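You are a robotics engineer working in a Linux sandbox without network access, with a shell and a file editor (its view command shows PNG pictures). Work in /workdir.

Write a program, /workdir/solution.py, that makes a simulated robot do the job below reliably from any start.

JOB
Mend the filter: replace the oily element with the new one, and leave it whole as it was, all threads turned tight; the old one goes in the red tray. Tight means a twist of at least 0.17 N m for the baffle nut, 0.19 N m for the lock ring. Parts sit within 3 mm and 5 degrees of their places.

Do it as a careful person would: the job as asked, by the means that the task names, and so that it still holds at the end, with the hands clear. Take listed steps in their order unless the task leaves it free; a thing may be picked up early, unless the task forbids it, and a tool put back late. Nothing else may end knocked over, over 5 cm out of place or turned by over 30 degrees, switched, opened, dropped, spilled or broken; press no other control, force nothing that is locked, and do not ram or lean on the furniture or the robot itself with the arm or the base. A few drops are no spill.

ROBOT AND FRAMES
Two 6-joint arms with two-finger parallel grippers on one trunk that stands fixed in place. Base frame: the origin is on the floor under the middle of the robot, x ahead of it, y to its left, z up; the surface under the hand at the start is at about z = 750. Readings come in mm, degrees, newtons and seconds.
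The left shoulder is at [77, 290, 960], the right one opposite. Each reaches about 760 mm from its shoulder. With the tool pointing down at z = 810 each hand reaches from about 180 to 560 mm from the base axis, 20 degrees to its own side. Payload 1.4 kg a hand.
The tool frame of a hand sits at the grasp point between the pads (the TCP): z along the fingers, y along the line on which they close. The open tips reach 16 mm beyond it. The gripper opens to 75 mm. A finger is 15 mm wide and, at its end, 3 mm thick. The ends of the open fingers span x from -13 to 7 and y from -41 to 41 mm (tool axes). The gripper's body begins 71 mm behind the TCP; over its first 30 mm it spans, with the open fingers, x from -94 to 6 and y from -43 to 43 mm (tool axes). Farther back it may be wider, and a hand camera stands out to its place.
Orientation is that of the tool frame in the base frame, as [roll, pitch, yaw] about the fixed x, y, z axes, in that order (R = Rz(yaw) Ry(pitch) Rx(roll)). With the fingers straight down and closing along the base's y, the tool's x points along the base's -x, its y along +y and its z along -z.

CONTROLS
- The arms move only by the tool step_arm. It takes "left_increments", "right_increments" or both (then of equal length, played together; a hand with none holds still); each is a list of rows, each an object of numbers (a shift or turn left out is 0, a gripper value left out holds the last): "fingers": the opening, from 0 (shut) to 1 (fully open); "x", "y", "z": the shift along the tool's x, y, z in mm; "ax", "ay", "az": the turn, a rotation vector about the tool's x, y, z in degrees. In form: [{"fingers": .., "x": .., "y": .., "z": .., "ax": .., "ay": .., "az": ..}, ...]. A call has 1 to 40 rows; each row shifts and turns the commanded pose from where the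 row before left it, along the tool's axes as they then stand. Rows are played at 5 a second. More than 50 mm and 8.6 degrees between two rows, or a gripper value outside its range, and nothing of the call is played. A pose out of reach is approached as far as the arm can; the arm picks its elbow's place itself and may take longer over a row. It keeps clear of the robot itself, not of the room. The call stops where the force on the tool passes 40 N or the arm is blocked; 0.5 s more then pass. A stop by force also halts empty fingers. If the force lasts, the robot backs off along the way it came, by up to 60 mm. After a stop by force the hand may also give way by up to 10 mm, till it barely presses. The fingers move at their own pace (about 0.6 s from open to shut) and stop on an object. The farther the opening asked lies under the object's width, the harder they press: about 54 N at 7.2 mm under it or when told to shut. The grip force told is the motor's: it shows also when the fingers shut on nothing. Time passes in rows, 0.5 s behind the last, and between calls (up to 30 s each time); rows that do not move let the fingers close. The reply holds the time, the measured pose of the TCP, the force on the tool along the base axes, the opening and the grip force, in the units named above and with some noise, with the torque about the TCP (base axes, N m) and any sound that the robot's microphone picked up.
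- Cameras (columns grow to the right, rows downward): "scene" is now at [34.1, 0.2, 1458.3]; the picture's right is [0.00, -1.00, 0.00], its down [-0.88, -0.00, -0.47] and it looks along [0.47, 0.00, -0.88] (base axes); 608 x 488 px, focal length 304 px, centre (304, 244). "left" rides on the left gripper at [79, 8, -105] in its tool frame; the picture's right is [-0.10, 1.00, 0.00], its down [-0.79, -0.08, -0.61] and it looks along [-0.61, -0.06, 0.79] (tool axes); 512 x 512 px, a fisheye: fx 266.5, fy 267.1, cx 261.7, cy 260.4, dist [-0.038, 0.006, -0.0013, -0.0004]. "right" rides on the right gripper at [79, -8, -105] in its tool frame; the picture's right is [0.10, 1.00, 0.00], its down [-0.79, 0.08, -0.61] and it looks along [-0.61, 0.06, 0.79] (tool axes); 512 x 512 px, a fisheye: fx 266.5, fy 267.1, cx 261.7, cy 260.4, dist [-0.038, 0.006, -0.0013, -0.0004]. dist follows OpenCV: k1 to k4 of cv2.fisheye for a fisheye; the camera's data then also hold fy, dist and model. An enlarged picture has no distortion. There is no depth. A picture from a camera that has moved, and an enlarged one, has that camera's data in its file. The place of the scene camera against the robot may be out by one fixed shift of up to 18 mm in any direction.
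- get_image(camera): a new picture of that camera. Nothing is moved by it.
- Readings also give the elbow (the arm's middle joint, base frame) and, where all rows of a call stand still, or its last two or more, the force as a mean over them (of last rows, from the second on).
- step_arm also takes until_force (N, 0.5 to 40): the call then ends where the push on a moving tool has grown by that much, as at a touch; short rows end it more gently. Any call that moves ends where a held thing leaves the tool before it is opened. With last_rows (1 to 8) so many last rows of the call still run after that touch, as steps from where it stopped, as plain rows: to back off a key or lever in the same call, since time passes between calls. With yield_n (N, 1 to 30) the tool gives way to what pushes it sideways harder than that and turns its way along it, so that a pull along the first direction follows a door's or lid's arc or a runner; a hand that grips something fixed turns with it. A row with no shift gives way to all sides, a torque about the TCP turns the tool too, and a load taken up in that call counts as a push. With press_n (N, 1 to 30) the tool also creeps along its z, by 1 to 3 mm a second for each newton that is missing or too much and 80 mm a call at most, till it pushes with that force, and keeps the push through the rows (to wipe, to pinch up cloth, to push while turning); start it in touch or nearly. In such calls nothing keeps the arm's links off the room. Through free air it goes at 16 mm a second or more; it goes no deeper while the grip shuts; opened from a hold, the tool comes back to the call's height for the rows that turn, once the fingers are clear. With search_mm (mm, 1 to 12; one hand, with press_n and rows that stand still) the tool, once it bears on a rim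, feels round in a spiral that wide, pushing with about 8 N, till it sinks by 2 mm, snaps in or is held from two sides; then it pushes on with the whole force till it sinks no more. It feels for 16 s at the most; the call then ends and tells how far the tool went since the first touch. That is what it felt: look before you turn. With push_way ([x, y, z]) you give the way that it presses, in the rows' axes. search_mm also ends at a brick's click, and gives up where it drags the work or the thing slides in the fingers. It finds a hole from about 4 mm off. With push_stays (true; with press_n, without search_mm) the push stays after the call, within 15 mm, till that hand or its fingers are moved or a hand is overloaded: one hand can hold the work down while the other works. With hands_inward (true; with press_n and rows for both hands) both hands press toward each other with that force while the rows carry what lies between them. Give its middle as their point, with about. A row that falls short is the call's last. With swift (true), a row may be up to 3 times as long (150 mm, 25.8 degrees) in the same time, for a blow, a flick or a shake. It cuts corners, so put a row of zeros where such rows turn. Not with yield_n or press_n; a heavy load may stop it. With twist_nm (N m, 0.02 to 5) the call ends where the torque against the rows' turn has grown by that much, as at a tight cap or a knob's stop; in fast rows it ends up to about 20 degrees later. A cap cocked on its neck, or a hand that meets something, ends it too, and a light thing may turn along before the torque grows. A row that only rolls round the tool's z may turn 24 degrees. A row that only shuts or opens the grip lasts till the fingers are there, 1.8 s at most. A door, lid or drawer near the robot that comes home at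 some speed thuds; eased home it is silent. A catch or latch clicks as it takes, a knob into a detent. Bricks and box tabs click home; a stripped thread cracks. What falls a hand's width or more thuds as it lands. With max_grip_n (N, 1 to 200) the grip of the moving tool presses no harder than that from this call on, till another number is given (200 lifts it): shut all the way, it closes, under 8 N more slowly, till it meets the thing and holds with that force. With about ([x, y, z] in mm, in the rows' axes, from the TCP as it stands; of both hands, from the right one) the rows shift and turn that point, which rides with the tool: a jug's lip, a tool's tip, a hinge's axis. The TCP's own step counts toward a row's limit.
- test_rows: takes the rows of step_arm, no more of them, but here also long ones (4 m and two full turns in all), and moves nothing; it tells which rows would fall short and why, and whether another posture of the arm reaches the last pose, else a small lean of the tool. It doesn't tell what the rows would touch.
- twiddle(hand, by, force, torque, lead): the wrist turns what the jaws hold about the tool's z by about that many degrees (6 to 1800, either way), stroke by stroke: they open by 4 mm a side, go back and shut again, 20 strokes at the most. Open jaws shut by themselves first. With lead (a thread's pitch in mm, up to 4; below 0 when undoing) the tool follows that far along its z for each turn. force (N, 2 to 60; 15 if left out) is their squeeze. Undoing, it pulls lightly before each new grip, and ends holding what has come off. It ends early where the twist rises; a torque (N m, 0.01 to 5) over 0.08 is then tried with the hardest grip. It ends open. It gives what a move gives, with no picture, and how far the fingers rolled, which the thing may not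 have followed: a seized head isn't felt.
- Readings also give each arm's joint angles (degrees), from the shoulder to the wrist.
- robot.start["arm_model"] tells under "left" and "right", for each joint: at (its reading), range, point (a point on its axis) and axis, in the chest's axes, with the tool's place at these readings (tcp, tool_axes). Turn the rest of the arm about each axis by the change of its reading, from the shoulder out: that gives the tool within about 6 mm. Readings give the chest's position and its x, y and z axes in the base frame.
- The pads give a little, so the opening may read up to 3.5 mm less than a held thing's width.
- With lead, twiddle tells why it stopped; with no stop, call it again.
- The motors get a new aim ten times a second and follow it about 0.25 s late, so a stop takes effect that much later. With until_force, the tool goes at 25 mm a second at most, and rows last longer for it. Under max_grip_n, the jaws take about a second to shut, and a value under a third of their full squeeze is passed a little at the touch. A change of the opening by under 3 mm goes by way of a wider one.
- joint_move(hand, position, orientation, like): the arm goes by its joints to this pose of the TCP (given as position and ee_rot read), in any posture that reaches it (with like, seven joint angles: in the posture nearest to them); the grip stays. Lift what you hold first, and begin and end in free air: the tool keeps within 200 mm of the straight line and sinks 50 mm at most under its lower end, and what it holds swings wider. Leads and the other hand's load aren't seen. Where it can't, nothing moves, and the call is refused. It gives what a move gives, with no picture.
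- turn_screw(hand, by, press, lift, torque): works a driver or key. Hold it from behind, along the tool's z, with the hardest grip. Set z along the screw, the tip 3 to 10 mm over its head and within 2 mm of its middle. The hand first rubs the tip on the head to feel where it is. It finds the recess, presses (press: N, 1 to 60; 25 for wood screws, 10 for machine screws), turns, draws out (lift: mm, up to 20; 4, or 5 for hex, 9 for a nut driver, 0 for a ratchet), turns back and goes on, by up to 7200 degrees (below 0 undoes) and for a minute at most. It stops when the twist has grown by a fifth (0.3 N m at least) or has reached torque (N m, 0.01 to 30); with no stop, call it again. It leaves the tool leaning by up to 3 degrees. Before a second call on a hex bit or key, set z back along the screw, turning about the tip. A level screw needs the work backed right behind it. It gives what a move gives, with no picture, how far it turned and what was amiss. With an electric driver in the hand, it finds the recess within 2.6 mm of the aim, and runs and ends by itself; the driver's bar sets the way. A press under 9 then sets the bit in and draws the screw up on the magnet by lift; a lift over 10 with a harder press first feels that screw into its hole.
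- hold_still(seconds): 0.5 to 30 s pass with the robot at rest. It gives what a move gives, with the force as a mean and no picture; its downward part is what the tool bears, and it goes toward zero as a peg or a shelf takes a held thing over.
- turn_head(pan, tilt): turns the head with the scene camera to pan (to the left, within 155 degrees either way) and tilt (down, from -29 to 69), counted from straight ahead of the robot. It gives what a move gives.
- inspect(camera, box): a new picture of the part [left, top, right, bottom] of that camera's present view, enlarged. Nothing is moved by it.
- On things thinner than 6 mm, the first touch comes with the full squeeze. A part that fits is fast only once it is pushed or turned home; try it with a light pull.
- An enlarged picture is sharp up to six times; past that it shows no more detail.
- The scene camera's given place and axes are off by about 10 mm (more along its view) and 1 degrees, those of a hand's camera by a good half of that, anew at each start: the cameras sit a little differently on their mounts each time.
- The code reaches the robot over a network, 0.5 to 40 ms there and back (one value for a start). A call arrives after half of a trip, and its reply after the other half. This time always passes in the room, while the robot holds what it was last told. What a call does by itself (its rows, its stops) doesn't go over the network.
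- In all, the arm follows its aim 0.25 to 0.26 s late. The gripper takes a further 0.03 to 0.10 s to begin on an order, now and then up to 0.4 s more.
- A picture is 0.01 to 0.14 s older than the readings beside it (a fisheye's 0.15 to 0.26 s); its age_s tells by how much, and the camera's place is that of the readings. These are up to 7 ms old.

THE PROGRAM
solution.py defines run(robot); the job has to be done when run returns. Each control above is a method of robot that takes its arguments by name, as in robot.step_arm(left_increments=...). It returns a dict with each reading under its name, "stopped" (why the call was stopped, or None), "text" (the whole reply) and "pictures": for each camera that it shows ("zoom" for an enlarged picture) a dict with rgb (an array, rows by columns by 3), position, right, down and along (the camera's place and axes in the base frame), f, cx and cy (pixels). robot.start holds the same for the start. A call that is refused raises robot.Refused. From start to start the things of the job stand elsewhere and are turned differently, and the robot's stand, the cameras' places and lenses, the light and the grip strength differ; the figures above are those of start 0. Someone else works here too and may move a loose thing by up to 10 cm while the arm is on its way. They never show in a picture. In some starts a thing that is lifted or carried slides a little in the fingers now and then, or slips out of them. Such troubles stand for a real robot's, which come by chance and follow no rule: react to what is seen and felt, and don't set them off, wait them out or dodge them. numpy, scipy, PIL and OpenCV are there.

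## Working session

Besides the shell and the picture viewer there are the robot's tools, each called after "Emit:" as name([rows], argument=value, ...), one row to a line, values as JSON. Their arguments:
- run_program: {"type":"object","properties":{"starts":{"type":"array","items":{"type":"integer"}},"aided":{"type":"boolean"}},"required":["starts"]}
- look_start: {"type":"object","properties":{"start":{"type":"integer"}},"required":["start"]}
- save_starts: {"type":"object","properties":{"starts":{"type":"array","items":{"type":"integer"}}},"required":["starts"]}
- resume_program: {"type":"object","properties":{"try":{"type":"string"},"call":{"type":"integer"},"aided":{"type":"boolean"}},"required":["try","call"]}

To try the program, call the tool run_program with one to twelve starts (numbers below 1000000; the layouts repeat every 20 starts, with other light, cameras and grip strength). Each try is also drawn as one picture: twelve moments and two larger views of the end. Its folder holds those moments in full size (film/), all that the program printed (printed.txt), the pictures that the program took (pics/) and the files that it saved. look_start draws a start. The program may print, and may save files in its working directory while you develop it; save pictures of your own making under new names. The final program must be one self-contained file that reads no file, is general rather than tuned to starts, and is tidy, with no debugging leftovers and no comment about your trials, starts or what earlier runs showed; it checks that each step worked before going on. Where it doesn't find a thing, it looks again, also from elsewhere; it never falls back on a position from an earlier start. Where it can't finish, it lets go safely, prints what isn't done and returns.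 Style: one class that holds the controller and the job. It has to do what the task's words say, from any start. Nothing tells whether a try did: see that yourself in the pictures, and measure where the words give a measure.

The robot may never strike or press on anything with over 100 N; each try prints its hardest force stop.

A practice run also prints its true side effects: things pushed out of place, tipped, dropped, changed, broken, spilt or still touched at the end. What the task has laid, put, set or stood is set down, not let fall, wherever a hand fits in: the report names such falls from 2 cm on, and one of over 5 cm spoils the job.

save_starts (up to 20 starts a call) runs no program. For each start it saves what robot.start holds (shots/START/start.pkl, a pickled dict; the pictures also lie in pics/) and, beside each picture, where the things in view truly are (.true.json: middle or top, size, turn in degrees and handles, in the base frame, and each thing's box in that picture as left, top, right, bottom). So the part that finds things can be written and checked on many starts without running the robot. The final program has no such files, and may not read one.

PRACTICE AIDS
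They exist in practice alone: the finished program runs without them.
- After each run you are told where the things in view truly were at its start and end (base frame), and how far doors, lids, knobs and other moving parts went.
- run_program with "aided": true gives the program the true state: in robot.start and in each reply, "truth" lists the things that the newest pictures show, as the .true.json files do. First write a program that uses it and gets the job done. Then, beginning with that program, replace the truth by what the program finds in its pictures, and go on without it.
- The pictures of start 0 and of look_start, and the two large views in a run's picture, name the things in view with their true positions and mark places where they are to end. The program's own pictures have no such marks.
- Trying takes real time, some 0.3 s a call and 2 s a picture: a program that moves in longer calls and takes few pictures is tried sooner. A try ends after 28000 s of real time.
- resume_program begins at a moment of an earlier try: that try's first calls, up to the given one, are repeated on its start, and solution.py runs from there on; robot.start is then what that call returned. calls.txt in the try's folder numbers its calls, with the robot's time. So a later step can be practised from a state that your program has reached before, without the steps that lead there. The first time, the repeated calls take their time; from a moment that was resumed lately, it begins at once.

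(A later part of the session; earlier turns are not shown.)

```bash
cd /workdir && cat vis.py
```

```text
from collections import namedtuple
from contextlib import suppress
from itertools import takewhile
from types import SimpleNamespace

import cv2
import numpy as np
from scipy.optimize import least_squares
from scipy.spatial.transform import Rotation

UP = np.array([0.0, 0.0, 1.0])
BOARD_Z = 759.0


# ---------------------------------------------------------------- geometry
def rot(vector):
    """Rotation matrix of a rotation vector in degrees."""
    return cv2.Rodrigues(np.radians(np.asarray(vector, float)))[0]


def rotvec(matrix):
    return np.degrees(Rotation.from_matrix(matrix[:3, :3]).as_rotvec())


def frame(shift=(0, 0, 0), turn=(0, 0, 0)):
    result = np.eye(4)
    result[:3, :3] = rot(turn) if np.ndim(turn) == 1 else turn
    result[:3, 3] = shift
    return result


def inv(pose):
    return frame(-pose[:3, 3] @ pose[:3, :3], pose[:3, :3].T)


def carry(pose, points):
    return np.asarray(points, float) @ pose[:3, :3].T + pose[:3, 3]


def unit(vectors):
    return vectors / (np.linalg.norm(vectors, axis=-1, keepdims=True) + 1e-12)


def dot(a, b):
    return (a * b).sum(-1)


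# ------------------------------------------------------------------ solids
Solid = namedtuple('Solid', 'colour low high outer inner corners sides fillet place sharp')


def tube(colour, low, high, outer, inner=0.0, fillet=0.3, place=np.eye(4), sharp=1.0):
    """A cylinder about z, hollow if inner is given. sharp tells how much its edges count in a fit."""
    return Solid(np.array(colour, float), low, high, outer, inner, None, None, fillet, place, sharp)


def block(colour, low, high, foot, top=None, fillet=0.3, place=np.eye(4), sharp=1.0):
    """A convex block between two outlines, each given anticlockwise."""
    corners = np.array([[(x, y, z) for x, y in outline] for outline, z in ((foot, low), (foot if top is None else top, high))])
    sides = unit(np.cross(np.roll(corners[0], -1, 0) - corners[0], corners[1] - corners[0]))
    return Solid(np.array(colour, float), low, high, 0, 0, corners, sides, fillet, place, sharp)


def oblong(left, right, front, back):
    return [(right, front), (right, back), (left, back), (left, front)]


def box(colour, low, high, half_x, half_y, **more):
    return block(colour, low, high, oblong(-half_x, half_x, -half_y, half_y), **more)


def placed(pose, solids):
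    return [solid._replace(place=pose @ solid.place) for solid in solids]


def distance_to(solid, points):
    """About how far the nearest of some points lies outside a solid."""
    points = carry(inv(solid.place), points)
    if solid.corners is None:
        beside = np.hypot(points[:, 0], points[:, 1]) - solid.outer
    else:
        beside = (points @ solid.sides.T - dot(solid.sides, solid.corners[0])).max(1)
    return np.max([beside, points[:, 2] - solid.high, solid.low - points[:, 2]], 0).min()


def lattice(solid):
    """Points all through a four-sided block, or round the ends of a cylinder."""
    if solid.corners is None:
        angles = np.radians(np.arange(0, 360, 30))
        points = [(solid.outer * np.cos(a), solid.outer * np.sin(a), z) for a in angles for z in (solid.low, solid.high)]
    else:
        levels = np.linspace(solid.corners[0], solid.corners[1], 4)
        points = np.linspace(np.linspace(levels[:, 0], levels[:, 1], 6), np.linspace(levels[:, 3], levels[:, 2], 6), 6)
    return carry(solid.place, np.reshape(points, (-1, 3)))


def hit(solid, eye, rays):
    """Distance and surface normal at which each ray meets a solid, in the solid's own frame."""
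    normals, reach = np.array([UP, -UP]), np.array([solid.high, -solid.low])
    if solid.corners is not None:
        normals, reach = np.vstack([normals, solid.sides]), np.r_[reach, dot(solid.sides, solid.corners[0])]
    slope = rays @ normals.T + 1e-12
    cross = (reach - normals @ eye) / slope
    entry = np.where(slope < 0, cross, -np.inf)
    near, far = entry.max(1), np.where(slope > 0, cross, np.inf).min(1)
    normal = normals[entry.argmax(1)]
    if solid.corners is None:
        square = dot(rays[:, :2], rays[:, :2]) + 1e-12
        middle = -(rays[:, :2] @ eye[:2]) / square
        for radius, sign in ((solid.outer, 1), (solid.inner, -1)):
            half = middle ** 2 - (eye[:2] @ eye[:2] - radius ** 2) / square
            root = np.sqrt(np.maximum(half, 0))
            if sign > 0:
                wall, far = middle - root, np.where(half > 0, np.minimum(far, middle + root), -np.inf)
                on_wall = wall > near
            else:
                wall, on_wall = middle + root, abs(near - middle) < root
            near = np.where(on_wall, wall, near)
            radial = sign * unit((eye + near[:, None] * rays) * [1, 1, 0])
            normal = np.where(on_wall[:, None], radial, normal)
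    return np.where((near < far) & (near > 0), near, np.inf), normal


def cast(solids, rays, up):
    """What the camera sees along each ray: distance, solid number, normal and shaded colour."""
    shape = rays.shape[:-1]
    distance, number = np.full(shape, np.inf), np.full(shape, -1)
    normal, colour = np.zeros(rays.shape), np.full(rays.shape, 100.0)
    for index, solid in enumerate(solids):
        turn = solid.place[:3, :3]
        far, face = hit(solid, -solid.place[:3, 3] @ turn, rays.reshape(-1, 3) @ turn)
        far, face = far.reshape(shape), face.reshape(rays.shape)
        nearer = far < distance
        distance[nearer], number[nearer] = far[nearer], index
        normal[nearer], colour[nearer] = face[nearer] @ turn.T, solid.colour
    return distance, number, normal, colour * (0.6 + 0.4 * np.clip(normal @ up, 0, 1))[..., None]


def edges(solid, spacing):
    """Points along a solid's edges in the camera frame: sharp, as they show with the fillet, and tangents."""
    eye = -solid.place[:3, 3] @ solid.place[:3, :3]
    runs = []

    def line(start, end, first, second):
        length = np.linalg.norm(end - start)
        margin = min(0.3, (1 + 1.5 * solid.fillet) / length)
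        points = start + np.linspace(margin, 1 - margin, max(2, int(length / spacing)))[:, None] * (end - start)
        runs.append(np.broadcast_arrays(points, unit(end - start), first, second))

    if solid.corners is None:
        for radius, sign in ((solid.outer, 1), (solid.inner, -1)):
            if radius > 0:
                angles = np.linspace(0, 2 * np.pi, max(12, int(2 * np.pi * radius / spacing)), endpoint=False)
                radial = np.stack([np.cos(angles), np.sin(angles), 0 * angles], 1)
                for height, cap in ((solid.high, UP), (solid.low, -UP)):
                    runs.append(np.broadcast_arrays(radius * radial + height * UP, np.cross(UP, radial), sign * radial, cap))
        away = np.hypot(eye[0], eye[1])
        for sign in (1, -1) if away > solid.outer else ():
            angle = np.arctan2(eye[1], eye[0]) + sign * np.arccos(solid.outer / away)
            radial = np.array([np.cos(angle), np.sin(angle), 0])
            line(solid.outer * radial + solid.low * UP, solid.outer * radial + solid.high * UP, radial, 0 * UP)
    else:
        foot, top = solid.corners
        for i, side in enumerate(solid.sides):
            line(top[i], top[(i + 1) % len(top)], side, UP)
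            line(foot[i], foot[(i + 1) % len(top)], side, -UP)
            line(foot[i], top[i], solid.sides[i - 1], side)
    points, tangents, first, second = (np.vstack(column) for column in zip(*runs))
    sight, outward = eye - points, unit(first + second)
    grazing = unit(np.cross(tangents, sight))
    grazing *= np.sign(dot(grazing, outward))[:, None]
    crease = (dot(first, sight) > 0) & (dot(second, sight) > 0)
    centre = -outward / dot(outward, first)[:, None]
    fillet = np.where(second[:, [2]] < 0, min(solid.fillet, 0.5), solid.fillet)
    shown = points + fillet * (centre + np.where(crease[:, None], outward, grazing))
    return carry(solid.place, points), carry(solid.place, shown), tangents @ solid.place[:3, :3].T


# ---------------------------------------------------------------- pictures
TONES = np.array([[0.3, 0.4, 0.3], [-1.2, 0.0, 1.2], [-0.6, 1.2, -0.6]])
Marks = namedtuple('Marks', 'points pixels normals filters contrast weights index')


def pixels_of(picture, points):
    return picture['f'] * points[..., :2] / points[..., 2:] + [picture['cx'], picture['cy']]


def rays_of(picture, pixels):
    flat = (np.asarray(pixels, float) - [picture['cx'], picture['cy']]) / picture['f']
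    return unit(np.concatenate([flat, np.ones_like(flat[..., :1])], -1))


def marks_of(picture, solids, others, up, spacing):
    """The edge points of some solids that the picture should show, with the change of colour across each."""
    parts = [edges(solid, spacing if solid.sharp else 1e4) for solid in solids]
    sharp, shown, tangents = (np.concatenate(column) for column in zip(*parts))
    owner = np.concatenate([np.full(len(part[0]), i) for i, part in enumerate(parts)])
    weights = np.array([solid.sharp for solid in solids])[owner]
    pixels = pixels_of(picture, sharp)
    height, width = picture['rgb'].shape[:2]
    keep = (weights > 0) & (sharp[:, 2] > 5) & np.all((pixels > 3) & (pixels < [width - 4, height - 4]), 1)
    index = np.flatnonzero(keep)
    sharp, shown, tangents, owner, pixels, weights = (a[keep] for a in (sharp, shown, tangents, owner, pixels, weights))
    along = unit(pixels_of(picture, sharp + 0.01 * tangents) - pixels)
    normals = np.stack([along[:, 1], -along[:, 0]], 1)
    rays = rays_of(picture, pixels + np.array([-3.0, -0.05, 0.05, 3.0])[:, None, None] * normals)
    distance, number, face, colour = cast(solids + others, rays, up)
    beside = np.linalg.norm(np.cross(np.minimum(distance, 1e4)[..., None] * rays - sharp, up), axis=-1)
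    shadow = np.where((number != owner) & (face @ up > 0.7), np.minimum(0.55 + beside / 20, 1), 1)
    tones = np.log(colour * shadow[..., None] + 12) @ TONES.T
    change = (tones[2] + tones[3] - tones[0] - tones[1]) / 2
    contrast = np.linalg.norm(change, axis=1)
    keep = (abs(distance[1:3].min(0) - np.linalg.norm(sharp, axis=1)) < 3) & (contrast > 0.15)
    keep &= np.linalg.norm(tones[2] - tones[1], axis=1) > 0.1
    for near, far in ((1, 0), (2, 3)):
        weights = weights * np.where((number[near] == number[far]) & (dot(face[near], face[far]) > 0.5), 1, 0.25)
    weights = weights * np.where(number[1] == number[2], 0.3, 1) * np.minimum(contrast / 0.4, 1)
    return Marks(*(a[keep] for a in (shown, pixels_of(picture, shown), normals, unit(change) @ TONES, contrast, weights, index)))


def responses(picture, marks, reach):
    """Strength of the expected change of colour along each mark's normal."""
    steps = np.arange(-reach - 5, reach + 5.01, 0.5)
    spots = marks.pixels[:, None] + steps[:, None] * marks.normals[:, None]
    along = marks.normals[:, None, ::-1] * [1, -1]
    image = picture['rgb'].astype(np.float32)
    profile = sum(cv2.remap(image, (spots + side * along).astype(np.float32), None, cv2.INTER_CUBIC,
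                            borderMode=cv2.BORDER_REPLICATE) for side in (-2, -1, 0, 1, 2)) / 5
    profile = (profile + 12) / (profile.mean(1, keepdims=True) + 12)
    signal = dot(profile, marks.filters[:, None])
    taps = np.arange(-5, 5.01, 0.5)
    narrow, wide = (taps * np.exp(-0.5 * (taps / width) ** 2) for width in (1.0, 2.2))
    kernel = narrow / (narrow @ taps) - 0.9 * wide / (wide @ taps)
    return steps[10:-10], np.lib.stride_tricks.sliding_window_view(signal, 21, axis=1) @ (1.5 * kernel / kernel[10:].sum())


def find_edges(picture, marks, reach):
    """Offset of the picture's edge from each mark, and how clearly it shows (0 to 1)."""
    steps, strength = responses(picture, marks, reach)
    inner = strength[:, 1:-1]
    peaks = (inner >= strength[:, :-2]) & (inner > strength[:, 2:])
    rated = np.where(peaks, inner * (1 - 0.4 * (steps[1:-1] / reach) ** 2), 0)
    best, rows = rated.argmax(1), np.arange(len(rated))
    before, at, after = (strength[rows, best + k] for k in range(3))
    offsets = steps[best + 1] + 0.25 * np.clip((after - before) / (2 * at - before - after + 1e-9), -1, 1)
    return offsets, np.clip((rated[rows, best] - 0.03) / np.minimum(0.3 * marks.contrast, 0.15), 0, 1)


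def best_shift(picture, marks, reach, step):
    """The shift of all marks, within reach pixels, at which the picture fits them best, and its score."""
    key = ('slopes', step)
    if key not in picture:
        image = np.log(cv2.GaussianBlur(picture['rgb'].astype(np.float32), (0, 0), 0.6 * step) + 12)
        picture[key] = [cv2.Sobel(image, cv2.CV_32F, dx, 1 - dx) * (0.19 * step) for dx in (1, 0)]
    steps = np.arange(-(reach // step), reach // step + 1) * step
    shifts = np.stack(np.meshgrid(steps, steps), -1).reshape(-1, 2)
    spots = (marks.pixels[:, None] + shifts).astype(np.float32)
    strength = sum((cv2.remap(slope, spots, None, cv2.INTER_LINEAR) @ (marks.filters * marks.normals[:, [i]]).astype(np.float32)[..., None])[..., 0]
                   for i, slope in enumerate(picture[key]))
    scores = marks.weights @ np.clip(strength / np.minimum(0.5 * marks.contrast, 0.3)[:, None], -0.3, 1) / marks.weights.sum()
    return shifts[scores.argmax()], scores.max()


def camera_pose(picture):
    left, _, right = np.linalg.svd(np.stack([picture['right'], picture['down'], picture['along']], 1))
    return frame(picture['position'], left @ right)


def agreement(marks, residuals, clarity):
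    """The share of a model's edges that the picture bears out."""
    return float(marks.weights @ (clarity / (1 + (residuals / 1.5) ** 4)) / (marks.weights.sum() + 1e-9))


def refine(views, pose, spread, reaches=(10, 6, 4, 2.5, 2.5), anchor=None):
    """Fits a body's pose to the edges in some pictures. Each view is (picture, solids, other solids in the room).

    spread is how far (mm, degrees, in the body's axes) the pose may be expected to lie from anchor.
    Returns the pose and its agreement with the pictures.
    """
    anchor, stiffness = pose if anchor is None else anchor, 1 / np.square(spread)
    quality = 0.0
    for reach in reaches:
        found = []
        for picture, solids, others in views:
            to_camera = inv(picture['pose'])
            marks = marks_in(picture, pose, solids, others, 5)
            if len(marks.points) >= 12:
                offsets, clarity = find_edges(picture, marks, reach)
                found.append((picture, to_camera, marks, carry(inv(to_camera @ pose), marks.points), offsets, clarity))
        if not found:
            return pose, 0.0
        for _ in range(4):
            drift = inv(anchor) @ pose
            matrix, gradient, scores = np.diag(stiffness), stiffness * np.r_[drift[:3, 3], rotvec(drift)], []
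            for picture, to_camera, marks, points, offsets, clarity in found:
                seen = carry(to_camera @ pose, points)
                residuals = dot(pixels_of(picture, seen) - marks.pixels, marks.normals) - offsets
                across = np.c_[marks.normals, -dot(marks.normals, seen[:, :2]) / seen[:, 2]] * picture['f'] / seen[:, 2:]
                across = across @ (to_camera @ pose)[:3, :3]
                jacobian = np.c_[across, np.radians(np.cross(points, across))]
                weights = 0.5 * clarity * marks.weights / (1 + (4 * residuals / reach) ** 2)
                matrix += jacobian.T @ (jacobian * weights[:, None])
                gradient += jacobian.T @ (weights * residuals)
                scores.append(agreement(marks, residuals, clarity))
            step = -np.linalg.solve(matrix, gradient)
            pose, quality = pose @ frame(step[:3], step[3:]), float(np.mean(scores))
    return pose, quality


def marks_in(picture, pose, solids, others, apart):
    """Marks of a body at a pose in the room, about so many pixels apart."""
    to_camera = inv(picture['pose'])
    spacing = apart * np.linalg.norm((to_camera @ pose)[:3, 3]) / picture['f']
    return marks_of(picture, placed(to_camera @ pose, solids), placed(to_camera, others), to_camera[:3, 2], spacing)


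def search(view, guesses, reach, level=True):
    """Slides each guessed pose by up to reach mm, on its level or else across the view. Returns (score, pose), best first."""
    picture, solids, others = view
    axes, results = picture['pose'][:3, :3], []
    for guess in guesses:
        marks = marks_in(picture, guess, solids, others, 7)
        if len(marks.points) >= 12:
            middle = marks.points.mean(0)
            span = int(reach * picture['f'] / middle[2]) + 2
            shift, score = best_shift(picture, marks, span, int(np.clip(span / 14, 2, 4)))
            before, after = axes @ middle, axes @ rays_of(picture, pixels_of(picture, middle) + shift)
            after *= before[2] / after[2] if level else np.linalg.norm(before)
            results.append((score * min(1, len(marks.points) / 20), frame(after - before) @ guess))
    return sorted(results, key=lambda result: -result[0])


def match(view, guesses, reach, spread, level=True, tries=3):
    """The pose near some guesses that fits a picture best, and its agreement."""
    fits = [refine([view], pose, spread) for _, pose in search(view, guesses, reach, level)[:tries]]
    return max(fits, key=lambda fit: fit[1], default=(guesses[0], 0.0))


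def scan(view, low, high, attitudes, count=4, outline=None):
    """The likeliest poses, well apart, of a body that stands somewhere between two corners, and near an outline if given."""
    cells = [(x, y) for x in np.arange(low[0] + 35, high[0] + 35, 70.0) for y in np.arange(low[1] + 35, high[1] + 35, 70.0)]
    cells = [cell for cell in cells if outline is None or cv2.pointPolygonTest(outline, cell, True) > -60]
    found = []
    for _, pose in search(view, [frame((*cell, BOARD_Z)) @ attitude for cell in cells for attitude in attitudes], 42):
        if all(np.linalg.norm(pose[:3, 3] - other[:3, 3]) > 25 for other in found):
            found.append(pose)
    return found[:count]
```

```bash
cd /workdir && cat ctl.py
```

```text
# ------------------------------------------------------- the things of the job
BOARD, STEEL, ALLOY, BRASS, CYAN = (100, 118, 130), (72, 73, 73), (130, 136, 140), (170, 130, 35), (50, 150, 215)
BLACK, ORANGE, CLEAR, FINGER = (48, 48, 50), (215, 115, 50), (190, 205, 205), (60, 60, 58)
RUBBER, STUD, RED = (62, 62, 64), (150, 150, 145), (175, 50, 50)
WHITE, BROWN, BLUE = (235, 235, 225), (92, 70, 44), (65, 95, 170)
GROUND = box(BOARD, -9, 0, 3000, 3000, sharp=0)
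FLOOR = placed(frame(BOARD_Z * UP), [GROUND])
PLATFORM = block(BLACK, 700, 925, oblong(-400, 135, -600, 600))
STUD_TOP, THREAD_LENGTH, TRAY_FLOOR = 106.7, 6.0, 4.0
HEXAGON = [(10 * np.sin(a), -10 * np.cos(a)) for a in np.radians(range(0, 360, 60))]
HEAD = [box(STEEL, 0, 10, 80, 60, fillet=1.7, sharp=0.6), box(ALLOY, 10, 39.6, 27.6, 27.6, fillet=2, sharp=0.6),
        tube(ALLOY, 39.6, 53.6, 26), tube(RUBBER, 53.6, 59.9, 17.7, fillet=1),
        tube(RUBBER, 59.9, 66.5, 8.2, fillet=0.8, sharp=0.5), tube(STUD, 66.5, STUD_TOP, 2.95, fillet=1, sharp=0.3)]
for port in (frame((0, 0, 24.9), (0, 90, 0)), frame((0, 0, 24.9), (0, -90, 0))):
    HEAD += [block(BRASS, 27.6, 40, HEXAGON, place=port, fillet=0.6, sharp=0.5),
             tube(CYAN, 40, 47.9, 6.5, place=port, fillet=0.6, sharp=1.5)]
TRAY = [box(RED, 0, TRAY_FLOOR, 51, 38.5, sharp=0)]
for wall in (1, -1):
    TRAY += [box(RED, 0, 25, 45, 1.8, place=frame((0, 40.5 * wall, 0)), fillet=1.5),
             box(RED, 0, 25, 1.8, 32.5, place=frame((53 * wall, 0, 0)), fillet=1.5)]
    TRAY += [tube(RED, 0, 25, 10, 7, place=frame((45 * wall, 32.5 * end, 0)), sharp=0) for end in (1, -1)]

# Heights count from a part's foot, levels from the foot of the filter head. hold: height of the fingertips in a grasp;
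# width: the opening then; seat: its level in the filter; gate: the level at which it first has to fit closely;
# light, firm: the squeezes (N) with which a threaded part is spun, and broken loose or pulled tight.
PARTS = {
    'head': dict(solids=HEAD, radius=85),
    'tray': dict(solids=TRAY, radius=68),
    'lock ring': dict(solids=[tube(BLACK, 0, 20, 29.5, 23.6, fillet=0.8, sharp=0.5)],
                      radius=29.5, height=20, hold=4, width=59, seat=44, pitch=2, light=15, firm=35),
    'bowl': dict(solids=[tube(ORANGE, 3, 47, 23.55, 21.5, fillet=0.1, sharp=1.5), tube(CLEAR, 0, 56.6, 20.9, sharp=0.3)],
                 radius=29.5, height=57, hold=49.5, width=41, seat=54, gate=94),
    'baffle nut': dict(solids=[tube(BLACK, 0, 3.8, 7), tube(RUBBER, 3.8, 11.7, 12.3, 3.9)],
                       radius=12.3, height=12, hold=2, width=24, seat=94, gate=STUD_TOP, pitch=1, light=22, firm=60),
    'baffle': dict(solids=[tube(BLUE, 0, 8, 17, 3.75)], radius=17, height=8, hold=1.5, width=32.5, seat=86, gate=STUD_TOP),
    'oily element': dict(solids=[tube(BROWN, 0, 26, 13.9, 9.4)], radius=14, height=26, hold=12, width=27, seat=60, gate=66.5),
    'new element': dict(solids=[tube(WHITE, 0, 26, 13.9, 9.4)], radius=14, height=26, hold=12, width=27, seat=60, gate=66.5),
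}
CARRYING_SQUEEZE = 25
TIGHT = 0.42  # N m as read at the wrist, which includes some 0.06 N m of the joints' friction
WORK_AREA = np.array([(130, -320), (740, 460)])
CELL = 2.0
MAP = np.stack(np.meshgrid(np.arange(100, 800, CELL), np.arange(-400, 520, CELL), [BOARD_Z], indexing='ij'), -1)[:, :, 0]


# ------------------------------------------------------------------ the arms
JOINTS = [0, 1, 3, 4, 5, 6]
FRICTION_LAG = np.array([0.22, 0.55, 0.42, 0.3, 0.28, 0.3])
GEAR_PLAY = np.array([0.2, 0, 0, 0, 0, 0])
ROCKING = np.array([0.35, 0.7, 0.6, -0.35, 0.35, 0.35])
JOINT_PACE = np.array([4.0, 4, 4, 6, 6, 6])
REST = np.array([-25.0, -2, 97, 80, 90, 0])
SPARE = 26  # mm by which the fingers open wider than a thing
LEANS = (12, 20, 27, 33)
SWINGS = (0, 25, -25, 50, -50, 75, -75, 100, -100)
# Stands from which the filter is sighted: swing of the heading, lean, distance back along the heading, and height.
VIEWPOINTS = ((0, 5, 40, 190), (0, 12, 0, 155), (70, 5, 0, 155), (20, 22, 70, 150), (-70, 5, 0, 155), (-25, 5, 50, 155))
HAND = [box(BLACK, -130, -71, 50, 43, place=frame((-44, 0, 0))), box(BLACK, -130, -82, 23, 33, place=frame((79, 0, 0)))]


def fingers(gap):
    """Both fingers in the tool frame."""
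    solids = []
    for side in (1, -1):
        tip, knuckle, root = (oblong(back, front, *sorted((side * (gap / 2 + inner), side * (gap / 2 + outer))))
                              for back, front, inner, outer in ((-7.5, 5.4, 0, 2.97), (-28.9, 5.5, 0.42, 7.7), (-79.6, 6.3, 5.26, 27.5)))
        solids += [block(FINGER, -11.3, 16, knuckle, tip, fillet=0.5), block(FINGER, -60, -11.3, root, knuckle, fillet=0.5)]
    return solids


def hand_pose(point, heading, lean):
    """The tool pointing down at a point, its camera looking along a heading; lean tips the fingers that way."""
    return frame(point, rot((0, 0, heading)) @ rot((0, 180 - lean, 0)))


def grasp_pose(point, heading, lean):
    """The tool with its pads on either side of an upright axis and its lowest tip at the height of a point on it."""
    pose = hand_pose((0, 0, 0), heading, lean)
    shift = carry(pose, (-1, 0, 11))
    shift[2] = carry(pose, (5.4, 0, 16))[2]
    return frame(point - shift) @ pose


def raised(pose, height):
    return frame(height * UP) @ pose


def between(start, end, share):
    return frame(start[:3, 3] + share * (end[:3, 3] - start[:3, 3]), start[:3, :3] @ rot(share * rotvec(inv(start) @ end)))


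def tilt_of(pose):
    return np.degrees(np.arccos(min(1.0, pose[2, 2])))


def forward(arm, angles):
    """Tool pose at some joint angles, and its change (mm, degrees) for a degree of each joint."""
    pose, axes, points = arm.chest, [], []
    for point, axis, change in zip(arm.points, arm.axes, angles - arm.zero):
        axes.append(pose[:3, :3] @ axis)
        points.append(carry(pose, point))
        turn = rot(axis * change)
        pose = pose @ frame(point - turn @ point, turn)
    pose = pose @ arm.tool
    return pose, np.vstack([np.radians(np.cross(axes, pose[:3, 3] - np.array(points))).T, np.transpose(axes)])


def true_pose(arm, angles):
    return arm.base @ forward(arm, angles + arm.offsets)[0]


def bearing(arm, point):
    """The heading from an arm's shoulder to a point."""
    away = point[:2] - carry(arm.base @ arm.chest, arm.points[0])[:2]
    return np.degrees(np.arctan2(away[1], away[0]))


def solve(arm, pose, angles=None, margin=1.0):
    """Joint readings, near the given ones, that truly put the tool at a pose; None if it is out of reach."""
    goal = inv(arm.base) @ pose
    if angles is None:
        angles = np.array([bearing(arm, pose[:3, 3]) * arm.axes[0, 2], 30, 90, 55, 90, 0])
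    for _ in range(20):
        now, jacobian = forward(arm, angles + arm.offsets)
        error = np.r_[goal[:3, 3] - now[:3, 3], rotvec(goal @ inv(now))]
        if abs(error).max() < 0.01:
            inside = np.all((angles > arm.limits[:, 0] + margin) & (angles < arm.limits[:, 1] - margin))
            return angles if inside and angles[2] > 10 + 2 * margin else None
        step = np.linalg.solve(jacobian.T @ jacobian + 1e-4 * np.eye(6), jacobian.T @ error)
        angles = angles + step * min(1, 25 / abs(step).max())
    return None


def sharpened(arm, pose, angles):
    """Joint readings, improved by the tool's reading, which has finer steps."""
    now, jacobian = forward(arm, angles)
    error = np.r_[pose[:3, 3] - now[:3, 3], rotvec(pose @ inv(now))]
    weights = np.repeat([1 / 0.1, 1 / 0.05], 3) ** 2
    return angles + np.linalg.solve(jacobian.T @ (jacobian * weights[:, None]) + np.eye(6) / 0.07 ** 2, jacobian.T @ (weights * error))


class FilterJob:
    """Replaces the filter's element. A step that cannot be done raises RuntimeError."""

    def __init__(self, robot):
        self.robot, self.reading = robot, robot.start
        self.arms = {side: self.make_arm(side) for side in ('left', 'right')}
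        self.things = {name: SimpleNamespace(name=name, on=None, pose=None, **part) for name, part in PARTS.items()}
        self.head, self.tray, self.ring, self.bowl, self.nut, self.baffle, self.old, self.new = self.things.values()
        for thing in (self.ring, self.bowl, self.nut, self.baffle, self.old):
            thing.on, thing.pose = 'head', frame(thing.seat * UP)
        self.room = self.board = self.worker = None

    def make_arm(self, side):
        model, lens = self.reading['arm_model'][side], self.reading['pictures'][side]
        arm = SimpleNamespace(
            side=side, lens={key: lens[key] for key in ('f', 'fy', 'cx', 'cy', 'dist')}, chest=frame(self.reading['chest position']),
            zero=np.array(model['at'])[JOINTS], limits=np.array(model['range'])[JOINTS],
            points=np.array(model['point'])[JOINTS], axes=unit(np.array(model['axis'])[JOINTS]),
            tool=frame(model['tcp'], Rotation.from_matrix(np.transpose(model['tool_axes'])).as_matrix()),
            base=np.eye(4), offsets=np.zeros(6), play=np.zeros(6), calibrated=False,
            angles=np.array(self.reading[side + '_joint angles'])[JOINTS])
        arm.aim, arm.command = arm.angles, self.read_pose(arm)
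        arm.mount = inv(self.read_pose(arm)) @ camera_pose(lens)
        return arm

    # ------------------------------------------------------------- readings
    def call(self, name, **arguments):
        reply = getattr(self.robot, name)(**arguments)
        if 'left_position' in reply:
            self.reading = reply
            for arm in self.arms.values():
                angles = sharpened(arm, self.read_pose(arm), np.array(reply[arm.side + '_joint angles'])[JOINTS])
                arm.play = np.clip(arm.play + angles - arm.angles, -GEAR_PLAY, GEAR_PLAY)
                arm.angles = angles
        return reply

    def read_pose(self, arm):
        turn = Rotation.from_euler('xyz', self.reading[arm.side + '_ee_rot'], degrees=True).as_matrix()
        return frame(self.reading[arm.side + '_position'], turn)

    def tool(self, arm):
        return true_pose(arm, arm.angles - arm.play)

    def gap(self, arm):
        return self.reading[arm.side + '_finger_gap']

    def twist(self, arm):
        """The clockwise twist that the hand puts on what it holds."""
        return self.reading[arm.side + '_wrist_torque'][2]

    # ------------------------------------------------------ where things are
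    def where(self, thing):
        """A thing's pose in the room. It is kept in the frame of the hand or the thing that bears it."""
        if thing.on is None:
            return thing.pose
        return (self.tool(self.arms[thing.on]) if thing.on in self.arms else self.where(self.things[thing.on])) @ thing.pose

    def is_at(self, thing, pose):
        """Notes a thing's pose in the room."""
        thing.pose = np.eye(4)
        thing.pose = inv(self.where(thing)) @ pose

    def borne_by(self, name):
        return [thing for thing in self.things.values() if thing.on == name]

    def body(self, thing, without=None):
        """The solids of a thing and of all that it bears, in its own frame."""
        borne = [placed(other.pose, self.body(other, without)) for other in self.borne_by(thing.name) if other is not without]
        return sum(borne, thing.solids)

    def standing(self, without=None):
        """The solids of all that is not in a hand."""
        loose = [thing for thing in self.borne_by(None) if thing.pose is not None and thing is not without]
        return sum((placed(thing.pose, self.body(thing, without)) for thing in loose), [])

    def load(self, arm, without=None):
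        """The solids of what a hand holds, in the tool frame."""
        return sum((placed(thing.pose, self.body(thing)) for thing in self.borne_by(arm.side) if thing is not without), [])

    def view(self, picture, thing, arm=None):
        """What a fit needs: the picture, the thing's solids, and those of all else that may show."""
        solids, others = self.body(thing), self.standing(thing)
        if thing.on is None:
            solids = solids + [GROUND]
        else:
            others = others + FLOOR
        if arm:
            others = others + placed(self.tool(arm), fingers(self.gap(arm)) + self.load(arm, thing))
        return picture, solids, others

    # --------------------------------------------------------------- motion
    def play(self, arm, aims):
        """Plays one row for each set of joint aims, and more where they lie far apart."""
        rows = []
        for aim in aims:
            start, end = arm.command, forward(arm, aim)[0]
            count = int(max(np.linalg.norm(end[:3, 3] - start[:3, 3]) / 48, np.linalg.norm(rotvec(inv(start) @ end)) / 8.3)) + 1
            for i in range(count):
                step = inv(arm.command) @ between(start, end, (i + 1) / count)
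                row = np.r_[step[:3, 3], rotvec(step)].round(1)
                rows.append(dict(zip(('x', 'y', 'z', 'ax', 'ay', 'az'), row.tolist())))
                arm.command = arm.command @ frame(row[:3], row[3:])
        arm.aim = aims[-1]
        for first in range(0, len(rows), 40):
            reply = self.call('step_arm', **{arm.side + '_increments': rows[first:first + 40]})
            if reply['stopped'] or 'out of reach' in reply['text']:
                self.take_over(arm)
                raise RuntimeError(f'the {arm.side} hand fell short ({reply["stopped"] or "out of reach"})')
        for thing in self.borne_by(arm.side):
            if self.gap(arm) < thing.width - 6:
                raise RuntimeError(f'the {thing.name} has slipped from the fingers')

    def take_over(self, arm):
        """After a stop the commanded pose is not known exactly: sets it to the present reading."""
        arm.aim, arm.command = arm.angles, self.read_pose(arm)
        with suppress(self.robot.Refused):
            self.call('joint_move', hand=arm.side, position=self.reading[arm.side + '_position'],
                      orientation=self.reading[arm.side + '_ee_rot'], like=self.reading[arm.side + '_joint angles'])

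    def drive(self, arm, path):
        """Takes the links through some joint angles. Each joint's aim is put ahead by its friction and play."""
        links, aims, lag = arm.angles - arm.play, [], FRICTION_LAG + GEAR_PLAY
        lead = np.clip(arm.aim - links, -lag, lag)
        for ahead in path:
            way = np.where(abs(ahead - links) > 0.04, np.sign(ahead - links), 0)
            lead, links = np.where(way, way * lag, lead), np.where(way, ahead, links)
            aims.append(links + lead)
        self.play(arm, aims + aims[-1:])

    def follow(self, arm, poses):
        path = [arm.angles]
        for pose in poses:
            path.append(solve(arm, pose, path[-1]))
            if path[-1] is None:
                raise RuntimeError(f'the {arm.side} hand cannot reach {pose[:3, 3].round()}')
        self.drive(arm, path[1:])

    def move(self, arm, pose, pace):
        """A straight move at about pace mm a row."""
        start = self.tool(arm)
        count = int(max(np.linalg.norm(pose[:3, 3] - start[:3, 3]) / pace, np.linalg.norm(rotvec(inv(start) @ pose)) / 6)) + 1
        self.follow(arm, [between(start, pose, (i + 1) / count) for i in range(count)])

    def settle(self, arm, pose):
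        """Rocks the joints about a pose, less and less, so that they come to rest in the middle of their friction."""
        middle = solve(arm, pose, arm.angles)
        swings = [(-1) ** i * size * ROCKING for i, size in enumerate((1.7, 1.55, 1.4, 1.3, 1.2, 1.1, 1.0, 0.9, 0.8, 0.6, 0))]
        self.play(arm, [middle + swing for swing in swings for _ in range(2)])

    def open_to(self, arm, gap):
        self.call('step_arm', **{arm.side + '_increments': [{'fingers': float(min(gap / 75.8, 1))}]})

    def grip(self, arm, thing, squeeze):
        """Shuts the fingers and tells whether they have met the thing."""
        self.call('step_arm', **{arm.side + '_increments': [{'fingers': 0.0}]}, max_grip_n=squeeze)
        return abs(self.gap(arm) - thing.width) < 3

    # ------------------------------------------------------------- planning
    def clearance(self, solids, poses, without=None):
        """How near the hand, with some solids on it, comes to the things around at any of some poses."""
        outline = np.vstack([lattice(solid) for solid in HAND + solids])
        points = np.vstack([carry(pose, outline) for pose in poses])
        return min(distance_to(solid, points) for solid in self.standing(without) + [PLATFORM])

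    def route(self, arm, goal):
        """Joint angles that lead to some others, as low as will clear all things."""
        ends = [arm.angles - arm.play, goal]
        poses = [true_pose(arm, angles) for angles in ends]
        solids = fingers(self.gap(arm)) + self.load(arm)
        needed = min(20, self.clearance(solids, poses) - 2)
        for level in np.arange(min(pose[2, 3] for pose in poses), BOARD_Z + 280, 20):
            corners = [self.above(arm, angles, level) for angles in ends]
            path = [ends[0]]
            for corner in corners + [goal]:
                count = int(np.ceil((abs(corner - path[-1]) / JOINT_PACE).max()))
                if count:
                    path += list(np.linspace(path[-1], corner, count + 1)[1:]) + [corner]
            if self.clearance(solids, [true_pose(arm, angles) for angles in path]) > needed:
                return path
        raise RuntimeError(f'the {arm.side} hand has no clear way')

    def above(self, arm, angles, level):
        """Joint angles that lift the tool to a level, drawn in toward the shoulder as far as that takes."""
        pose = true_pose(arm, angles)
        inward = -rot((0, 0, bearing(arm, pose[:3, 3])))[:, 0]
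        for drawn in range(0, 160, 15) if level > pose[2, 3] + 1 else ():
            lifted = solve(arm, frame(drawn * inward + (level - pose[2, 3]) * UP) @ pose, angles, 2)
            if lifted is not None:
                return lifted
        return angles

    def travel(self, arm, pose):
        goal = solve(arm, pose)
        if goal is None:
            raise RuntimeError(f'the {arm.side} hand cannot reach {pose[:3, 3].round()}')
        self.drive(arm, self.route(arm, goal))

    def rest(self, arm):
        """Swings an arm out to its own side, clear of the work and of the scene camera's view."""
        if abs(arm.angles - REST).max() > 3:
            self.drive(arm, self.route(arm, REST))

    def in_filter(self, point):
        return np.linalg.norm(point[:2] - self.head.pose[:2, 3]) < 10

    def lift_for(self, thing, foot):
        """How far a thing that stands at a point is lifted to come free, and the open hand to be clear of it."""
        return BOARD_Z + STUD_TOP + 26 - foot[2] if self.in_filter(foot) else thing.height - thing.hold + 32

    def heading_for(self, arm, thing, foot, lean):
        """A heading at which a hand has room to grasp a thing that stands at a point, and to lift it; or None."""
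        best, most = None, 4
        for swing in SWINGS:
            heading = bearing(arm, foot) + swing
            pose = grasp_pose(foot + thing.hold * UP, heading, lean)
            if most < 15 and all(solve(arm, raised(pose, rise), margin=3) is not None for rise in (self.lift_for(thing, foot), 0)):
                room = self.clearance(fingers(thing.width + SPARE), [pose], self.head if self.in_filter(foot) else thing)
                if room > most:
                    best, most = heading, room
        return best

    def stance(self, thing, feet):
        """The handiest arm and lean with which a thing can be held at each of some points; or None."""
        options = [(arm, lean) for arm in self.arms.values() for lean in LEANS]
        for arm, lean in sorted(options, key=lambda option: option[1] + 16 * (not option[0].calibrated)):
            if all(self.heading_for(arm, thing, foot, lean) is not None for foot in feet):
                return arm, lean
        return None

    def free_spots(self, thing):
        """Places on bare board where a thing can be put by, the best first."""
        apart = np.min([np.linalg.norm(MAP - other.pose[:3, 3], axis=-1) - other.radius - thing.radius
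                        for other in self.borne_by(None) if other is not thing and other.pose is not None], 0)
        room, shoulder = self.room - thing.radius, carry(self.worker.chest, self.worker.points[0])
        cost = np.linalg.norm(MAP - self.head.pose[:3, 3], axis=-1) - 4 * np.minimum(room, 25) - 3 * np.minimum(apart, 60)
        cost += np.maximum(abs(np.linalg.norm((MAP - shoulder)[..., :2], axis=-1) - 350), 80)
        cost[(room < 6) | (apart < 30)] = np.inf
        while np.isfinite(cost.min()):
            spot = MAP[np.unravel_index(cost.argmin(), cost.shape)]
            yield spot
            cost[np.linalg.norm(MAP - spot, axis=-1) < 35] = np.inf
```

```bash
cd /workdir && cat see.py
```

```text
    # ------------------------------------------------------------- pictures
    def zoom(self, arm, point, half_width):
        """An enlarged picture from a hand's camera that covers so many mm on either side of a point."""
        self.call('hold_still', seconds=0.5)
        camera, lens = self.tool(arm) @ arm.mount, arm.lens
        corners = carry(inv(camera), point) + half_width * np.array([(1, 0, 0), (-1, 0, 0), (0, 1, 0), (0, -1, 0)])
        off_axis = np.hypot(corners[:, 0], corners[:, 1])
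        angle = np.arctan2(off_axis, corners[:, 2])
        bent = angle * np.polyval(np.r_[lens['dist'][::-1], 1], angle ** 2)
        pixels = corners[:, :2] * (bent / off_axis)[:, None] * [lens['f'], lens['fy']] + [lens['cx'], lens['cy']]
        window = np.clip(np.r_[pixels.min(0), pixels.max(0)], 0, [470, 470, 511, 511])
        window[2:] = np.maximum(window[2:], window[:2] + 40)
        picture = self.call('inspect', camera=arm.side, box=[int(edge) for edge in window])['pictures']['zoom']
        return dict(picture, pose=self.tool(arm) @ arm.mount)

    def scene_zoom(self, low, high):
        """An enlarged picture from the scene camera of the board's plane between two corners."""
        whole = self.call('get_image', camera='scene')['pictures']['scene']
        corners = [(x, y, BOARD_Z) for x in (low[0], high[0]) for y in (low[1], high[1])]
        pixels = np.clip(pixels_of(whole, carry(inv(camera_pose(whole)), corners)), 0, np.array(whole['rgb'].shape[1::-1]) - 1)
        picture = self.call('inspect', camera='scene', box=[int(edge) for edge in np.r_[pixels.min(0), pixels.max(0)]])['pictures']['zoom']
        return dict(picture, pose=camera_pose(picture))

    def overview(self, pan=10):
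        for arm in self.arms.values():
            self.rest(arm)
        self.call('turn_head', pan=pan, tilt=58)
        return self.scene_zoom(*WORK_AREA)

    def attitudes(self, thing):
        """The ways in which a thing may stand, as far as they look different."""
        return [frame(turn=(0, 0, yaw)) for yaw in (range(0, 180, 15) if thing.name in ('head', 'tray') else [0])]

    def spot(self, thing, picture):
        """Looks all over an overview for a thing, and at the likely places more closely. Tells whether it is found."""
        if thing is self.head:
            top = placed(self.ring.pose, self.ring.solids) + placed(self.bowl.pose, self.bowl.solids)
            places = scan((picture, top, FLOOR), *WORK_AREA, [np.eye(4)])
        else:
            places = scan(self.view(picture, thing), *WORK_AREA, self.attitudes(thing), 8, self.board)
        best, most = None, 0.45
        for place in [place for place in places if self.may_stand(thing, place[:3, 3])][:4]:
            middle = place[:3, 3]
            view = self.view(self.scene_zoom(middle - thing.radius - 45, middle + thing.radius + 45), thing)
            pose, quality = match(view, [frame(middle) @ attitude for attitude in self.attitudes(thing)], 15, (10, 10, 0.05, 0.01, 0.01, 8))
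            self.note('spot', thing.name, pose, quality)
            if quality > most:
                best, most = pose, quality
            if most > (0.55 if thing is self.tray else 0.75):
                break
        if best is not None:
            thing.pose = best
        return best is not None

    def may_stand(self, thing, point):
        """Whether a point is on the board, and taken by no other thing."""
        others = [other for other in self.borne_by(None) if other is not thing and other.pose is not None]
        if any(distance_to(solid, [point + 3 * UP]) < 3 for other in others for solid in placed(other.pose, other.solids)):
            return False
        return self.board is None or cv2.pointPolygonTest(self.board, (float(point[0]), float(point[1])), True) > -25

    def map_board(self, picture):
        """Finds the board's outline, and for each spot on it how far bare board reaches all round."""
        pixels = pixels_of(picture, carry(inv(picture['pose']), MAP)).astype(np.float32)
        tones = np.log(cv2.remap(picture['rgb'], pixels, None, cv2.INTER_LINEAR) + 12.0) @ TONES.T
        around = abs(np.linalg.norm(MAP - self.head.pose[:3, 3], axis=-1) - 125) < 20
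        tones = cv2.GaussianBlur(tones - np.median(tones[around], 0), (0, 0), 1.0)
        relief = np.linalg.norm(tones - cv2.GaussianBlur(tones, (0, 0), 2.5), axis=-1)
        bare = (np.linalg.norm(tones[..., 1:], axis=-1) < 0.13) & (abs(tones[..., 0]) < 0.5) & (relief < 0.035)
        count, patches = cv2.connectedComponents(cv2.morphologyEx(bare.astype(np.uint8), cv2.MORPH_OPEN, np.ones((5, 5))), connectivity=4)
        shares = np.bincount(patches[around], minlength=count) / around.sum()
        bare = (patches > 0) & (shares[patches] > 0.08)
        if bare.any():
            self.room = CELL * cv2.distanceTransform(np.pad(bare, 1).astype(np.uint8), cv2.DIST_L2, 5)[1:-1, 1:-1]
            self.board = cv2.convexHull(MAP[bare][:, :2].astype(np.float32))

    def survey(self):
        """Finds the filter, the tray and the new element with the scene camera."""
        for pan in (10, 30, -15):
            picture = self.overview(pan)
            if self.head.pose is not None or self.spot(self.head, picture):
                if self.room is None:
                    self.map_board(picture)
                if all([thing.pose is not None or self.spot(thing, picture) for thing in (self.tray, self.new)]) and self.room is not None:
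                    return
        if self.head.pose is None or self.room is None:
            raise RuntimeError('the filter on its board was not found')

    # ---------------------------------------------------------- calibration
    def viewpoint(self, arm, point, swing, lean, back, height):
        """A pose near the one asked from which a hand's camera sees a point, drawn back as far as the arm needs."""
        for share in np.arange(0, 2.1, 0.25):
            heading = bearing(arm, point) + swing * max(0.2, 1 - 0.6 * share)
            pose = hand_pose(point + height * UP - (back + 100 * share) * rot((0, 0, heading))[:, 0], heading, lean + 12 * min(share, 1))
            if solve(arm, pose, margin=3) is not None and self.clearance(fingers(75), [pose]) > 15:
                return pose
        return None

    def find_mount(self, arm):
        """Finds where the camera truly sits on the hand, from how it sees the fingers."""
        spread, camera, views = (4, 4, 8, 0.35, 0.35, 0.35), self.tool(arm) @ arm.mount, []
        for gap in (25, 62):
            self.open_to(arm, gap)
            picture = self.zoom(arm, carry(self.tool(arm), (0, 0, 4)), 50)
            views.append((dict(picture, pose=camera), placed(inv(arm.mount), fingers(self.gap(arm))), FLOOR))
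        guesses = [search(views[0], [camera @ frame(depth * UP)], 13, level=False)[0][1] for depth in range(-18, 19, 4)]
        fits = [refine(views, guess, spread, (10, 6, 4), camera) for guess in guesses]
        pose, quality = refine(views, max(fits, key=lambda fit: fit[1])[0], spread, (4, 2.5, 2.5), camera)
        self.note('mount', arm.side, inv(pose) @ camera, quality)
        if quality > 0.65:
            arm.mount = arm.mount @ inv(pose) @ camera
        return quality > 0.65

    def calibrate(self, arm):
        """Learns where a hand and its camera truly are, from its fingers and from sights of the filter."""
        away = np.linalg.norm(MAP - self.head.pose[:3, 3], axis=-1)
        spots = MAP.reshape(-1, 3)[np.argsort((away / 8 - self.room).ravel())[:4000:500]]
        for spot in spots:
            pose = self.viewpoint(arm, spot, 0, 5, 110, 175)
            if pose is not None:
                self.travel(arm, pose)
                if self.find_mount(arm):
                    break
        else:
            raise RuntimeError(f'the {arm.side} camera does not show the fingers clearly')
        self.open_to(arm, 75)
        sights = []
        for stand in VIEWPOINTS:
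            pose = self.viewpoint(arm, self.head.pose[:3, 3], *stand)
            if pose is not None:
                self.travel(arm, pose)
                view = self.view(self.zoom(arm, carry(self.head.pose, 30 * UP), 105 if len(sights) > 1 else 130), self.head, arm)
                pose, quality = self.fit_head(view, 50 if not sights else 20 if len(sights) < 3 else 8)
                self.note('sight', arm.side, inv(self.head.pose) @ pose, quality)
                if quality > 0.5:
                    sights.append((arm.angles - arm.play, inv(self.tool(arm)) @ pose))
                    self.fit_arm(arm, sights)
        if len(sights) < 3:
            raise RuntimeError(f'the {arm.side} camera does not show the filter clearly')
        arm.calibrated = True
        for other in self.arms.values():
            if not other.calibrated:
                other.base = frame(self.head.pose[:3, 3] - carry(inv(arm.base), self.head.pose[:3, 3]))

    def call_in(self, arm):
        """Gives an arm the room to work, and calibrates it the first time."""
        for other in self.arms.values():
            if other is not arm:
                self.rest(other)
        if not arm.calibrated:
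            self.calibrate(arm)

    def fit_head(self, view, reach):
        """The filter's pose in a picture, if it shows within reach mm of where it is expected."""
        yaws, heights = ((-6, 0, 6), (-12, 0, 12)) if reach > 15 else ((0,), (0,))
        guesses = [raised(self.head.pose @ frame(turn=yaw * UP), height) for yaw in yaws for height in heights]
        fits = [refine([view], guess, (20, 20, 20, 4, 4, 6), (14, 10, 6, 4, 2.5, 2.5)) for _, guess in search(view, guesses, reach, False)[:3]]
        return max(fits, key=lambda fit: fit[1], default=(self.head.pose, 0.0))

    def fit_arm(self, arm, sights):
        """Fits the arm's joint offsets and place to sights of the filter: (joint angles, filter in the tool frame)."""
        middle, shoulder = frame(80 * UP), frame(carry(arm.chest, arm.points[0]))

        def misfit(values):
            arm.offsets, arm.base = values[:6], shoulder @ frame(values[6:9], values[9:]) @ inv(shoulder)
            errors = [inv(self.head.pose @ middle) @ true_pose(arm, angles) @ head @ middle for angles, head in sights]
            errors = [np.r_[error[:3, 3] / 0.5, rotvec(error) / 0.15] for error in errors]
            return np.r_[np.ravel(errors), values / np.repeat([2.5, 2.5, 25, 0.7], 3)]

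        errors = misfit(least_squares(misfit, np.zeros(12), loss='soft_l1').x)
        self.note('calib', arm.offsets, arm.base, errors[:-12].reshape(-1, 6).std(0) * np.repeat([0.5, 0.15], 3))

    # ------------------------------------------------- close looks at things
    def see_filter(self, arm, level):
        """Takes a picture of the filter about a level, and shifts the arm's model so that it agrees with it."""
        picture = self.zoom(arm, carry(self.head.pose, level * UP), 75)
        view = self.view(picture, self.head, arm)
        pose, quality = refine([view], self.head.pose, (3, 3, 1.5, 0.03, 0.03, 0.3))
        if quality < 0.45:
            pose, quality = self.fit_head(view, 20)
        self.note('filter', arm.side, inv(self.head.pose) @ pose, quality)
        if quality < 0.4:
            raise RuntimeError('the filter is not where it was')
        shift = frame(carry(self.head.pose, level * UP) - carry(pose, level * UP))
        arm.base, picture['pose'] = shift @ arm.base, shift @ picture['pose']
        return picture

    def see_in_filter(self, arm, thing):
        """Measures how a part sits in the filter. Tells whether it is there."""
        picture = self.see_filter(arm, min(70, thing.seat))
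        view = self.view(picture, thing, arm)
        guesses = [self.head.pose @ frame((thing.seat + rise) * UP) for rise in range(0, 13, 3)]
        pose, quality = max((refine([view], guess, (0.1, 0.1, 3, 1, 1, 1), (6, 4, 2.5, 2.5)) for guess in guesses), key=lambda fit: fit[1])
        self.note('level', thing.name, inv(self.head.pose) @ pose, quality)
        if quality > 0.45:
            self.is_at(thing, pose)
        return quality > 0.45

    def see_standing(self, arm, thing):
        """Measures where a thing stands that is expected near its last place. Tells whether it is there."""
        expected = self.where(thing)
        view = self.view(self.zoom(arm, carry(expected, 10 * UP), thing.radius + 40), thing, arm)
        pose, quality = match(view, [expected], 25, (10, 10, 2 if thing is self.tray else 0.1, 0.03, 0.03, 5))
        self.note('stands', thing.name, pose, quality)
        if quality > 0.45:
            self.is_at(thing, pose)
        return quality > 0.45

    def see_held(self, arm, thing, picture=None):
        """Measures how a thing sits in the fingers."""
        expected = self.where(thing)
        picture = picture or self.zoom(arm, carry(expected, thing.height / 2 * UP), thing.radius + 25)
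        view = self.view(picture, thing, arm)
        pose, quality = refine([view], expected, (2, 2, 0.3, 6, 6, 1))
        if quality < 0.6:
            pose, quality = max((pose, quality), match(view, [expected], 12, (4, 4, 4, 10, 10, 1), False), key=lambda fit: fit[1])
        self.note('held', thing.name, inv(expected) @ pose, quality)
        if quality > 0.4:
            self.is_at(thing, pose)

    def hunt(self, arm, thing):
        """Looks for a thing about its last place, then from the scene camera, then with the hand all over the board."""
        if thing.pose is not None and any(self.look_about(arm, thing, thing.pose[:3, 3] * [1, 1, 0] + BOARD_Z * UP, swing) for swing in (0, 50)):
            return
        if self.spot(thing, self.overview()):
            return
        for point in MAP[::70, ::70].reshape(-1, 3):
            if self.may_stand(thing, point) and self.look_about(arm, thing, point, 0):
                return
        raise RuntimeError(f'the {thing.name} was not found')

    def look_about(self, arm, thing, point, swing):
        """Looks for a thing on the board round a point with a hand's camera. Tells whether it is found."""
        pose = self.viewpoint(arm, point, swing, 5, 60, 200)
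        if pose is None:
            return False
        self.travel(arm, pose)
        view = self.view(self.zoom(arm, point, 170), thing, arm)
        places = [place for place in scan(view, point - 140, point + 140, self.attitudes(thing), 6) if self.may_stand(thing, place[:3, 3])]
        pose, quality = max((refine([view], place, (10, 10, 1, 0.03, 0.03, 8)) for place in places), key=lambda fit: fit[1], default=(None, 0))
        self.note('about', thing.name, pose, quality)
        if quality > 0.7:
            thing.pose = pose
        return quality > 0.7
```

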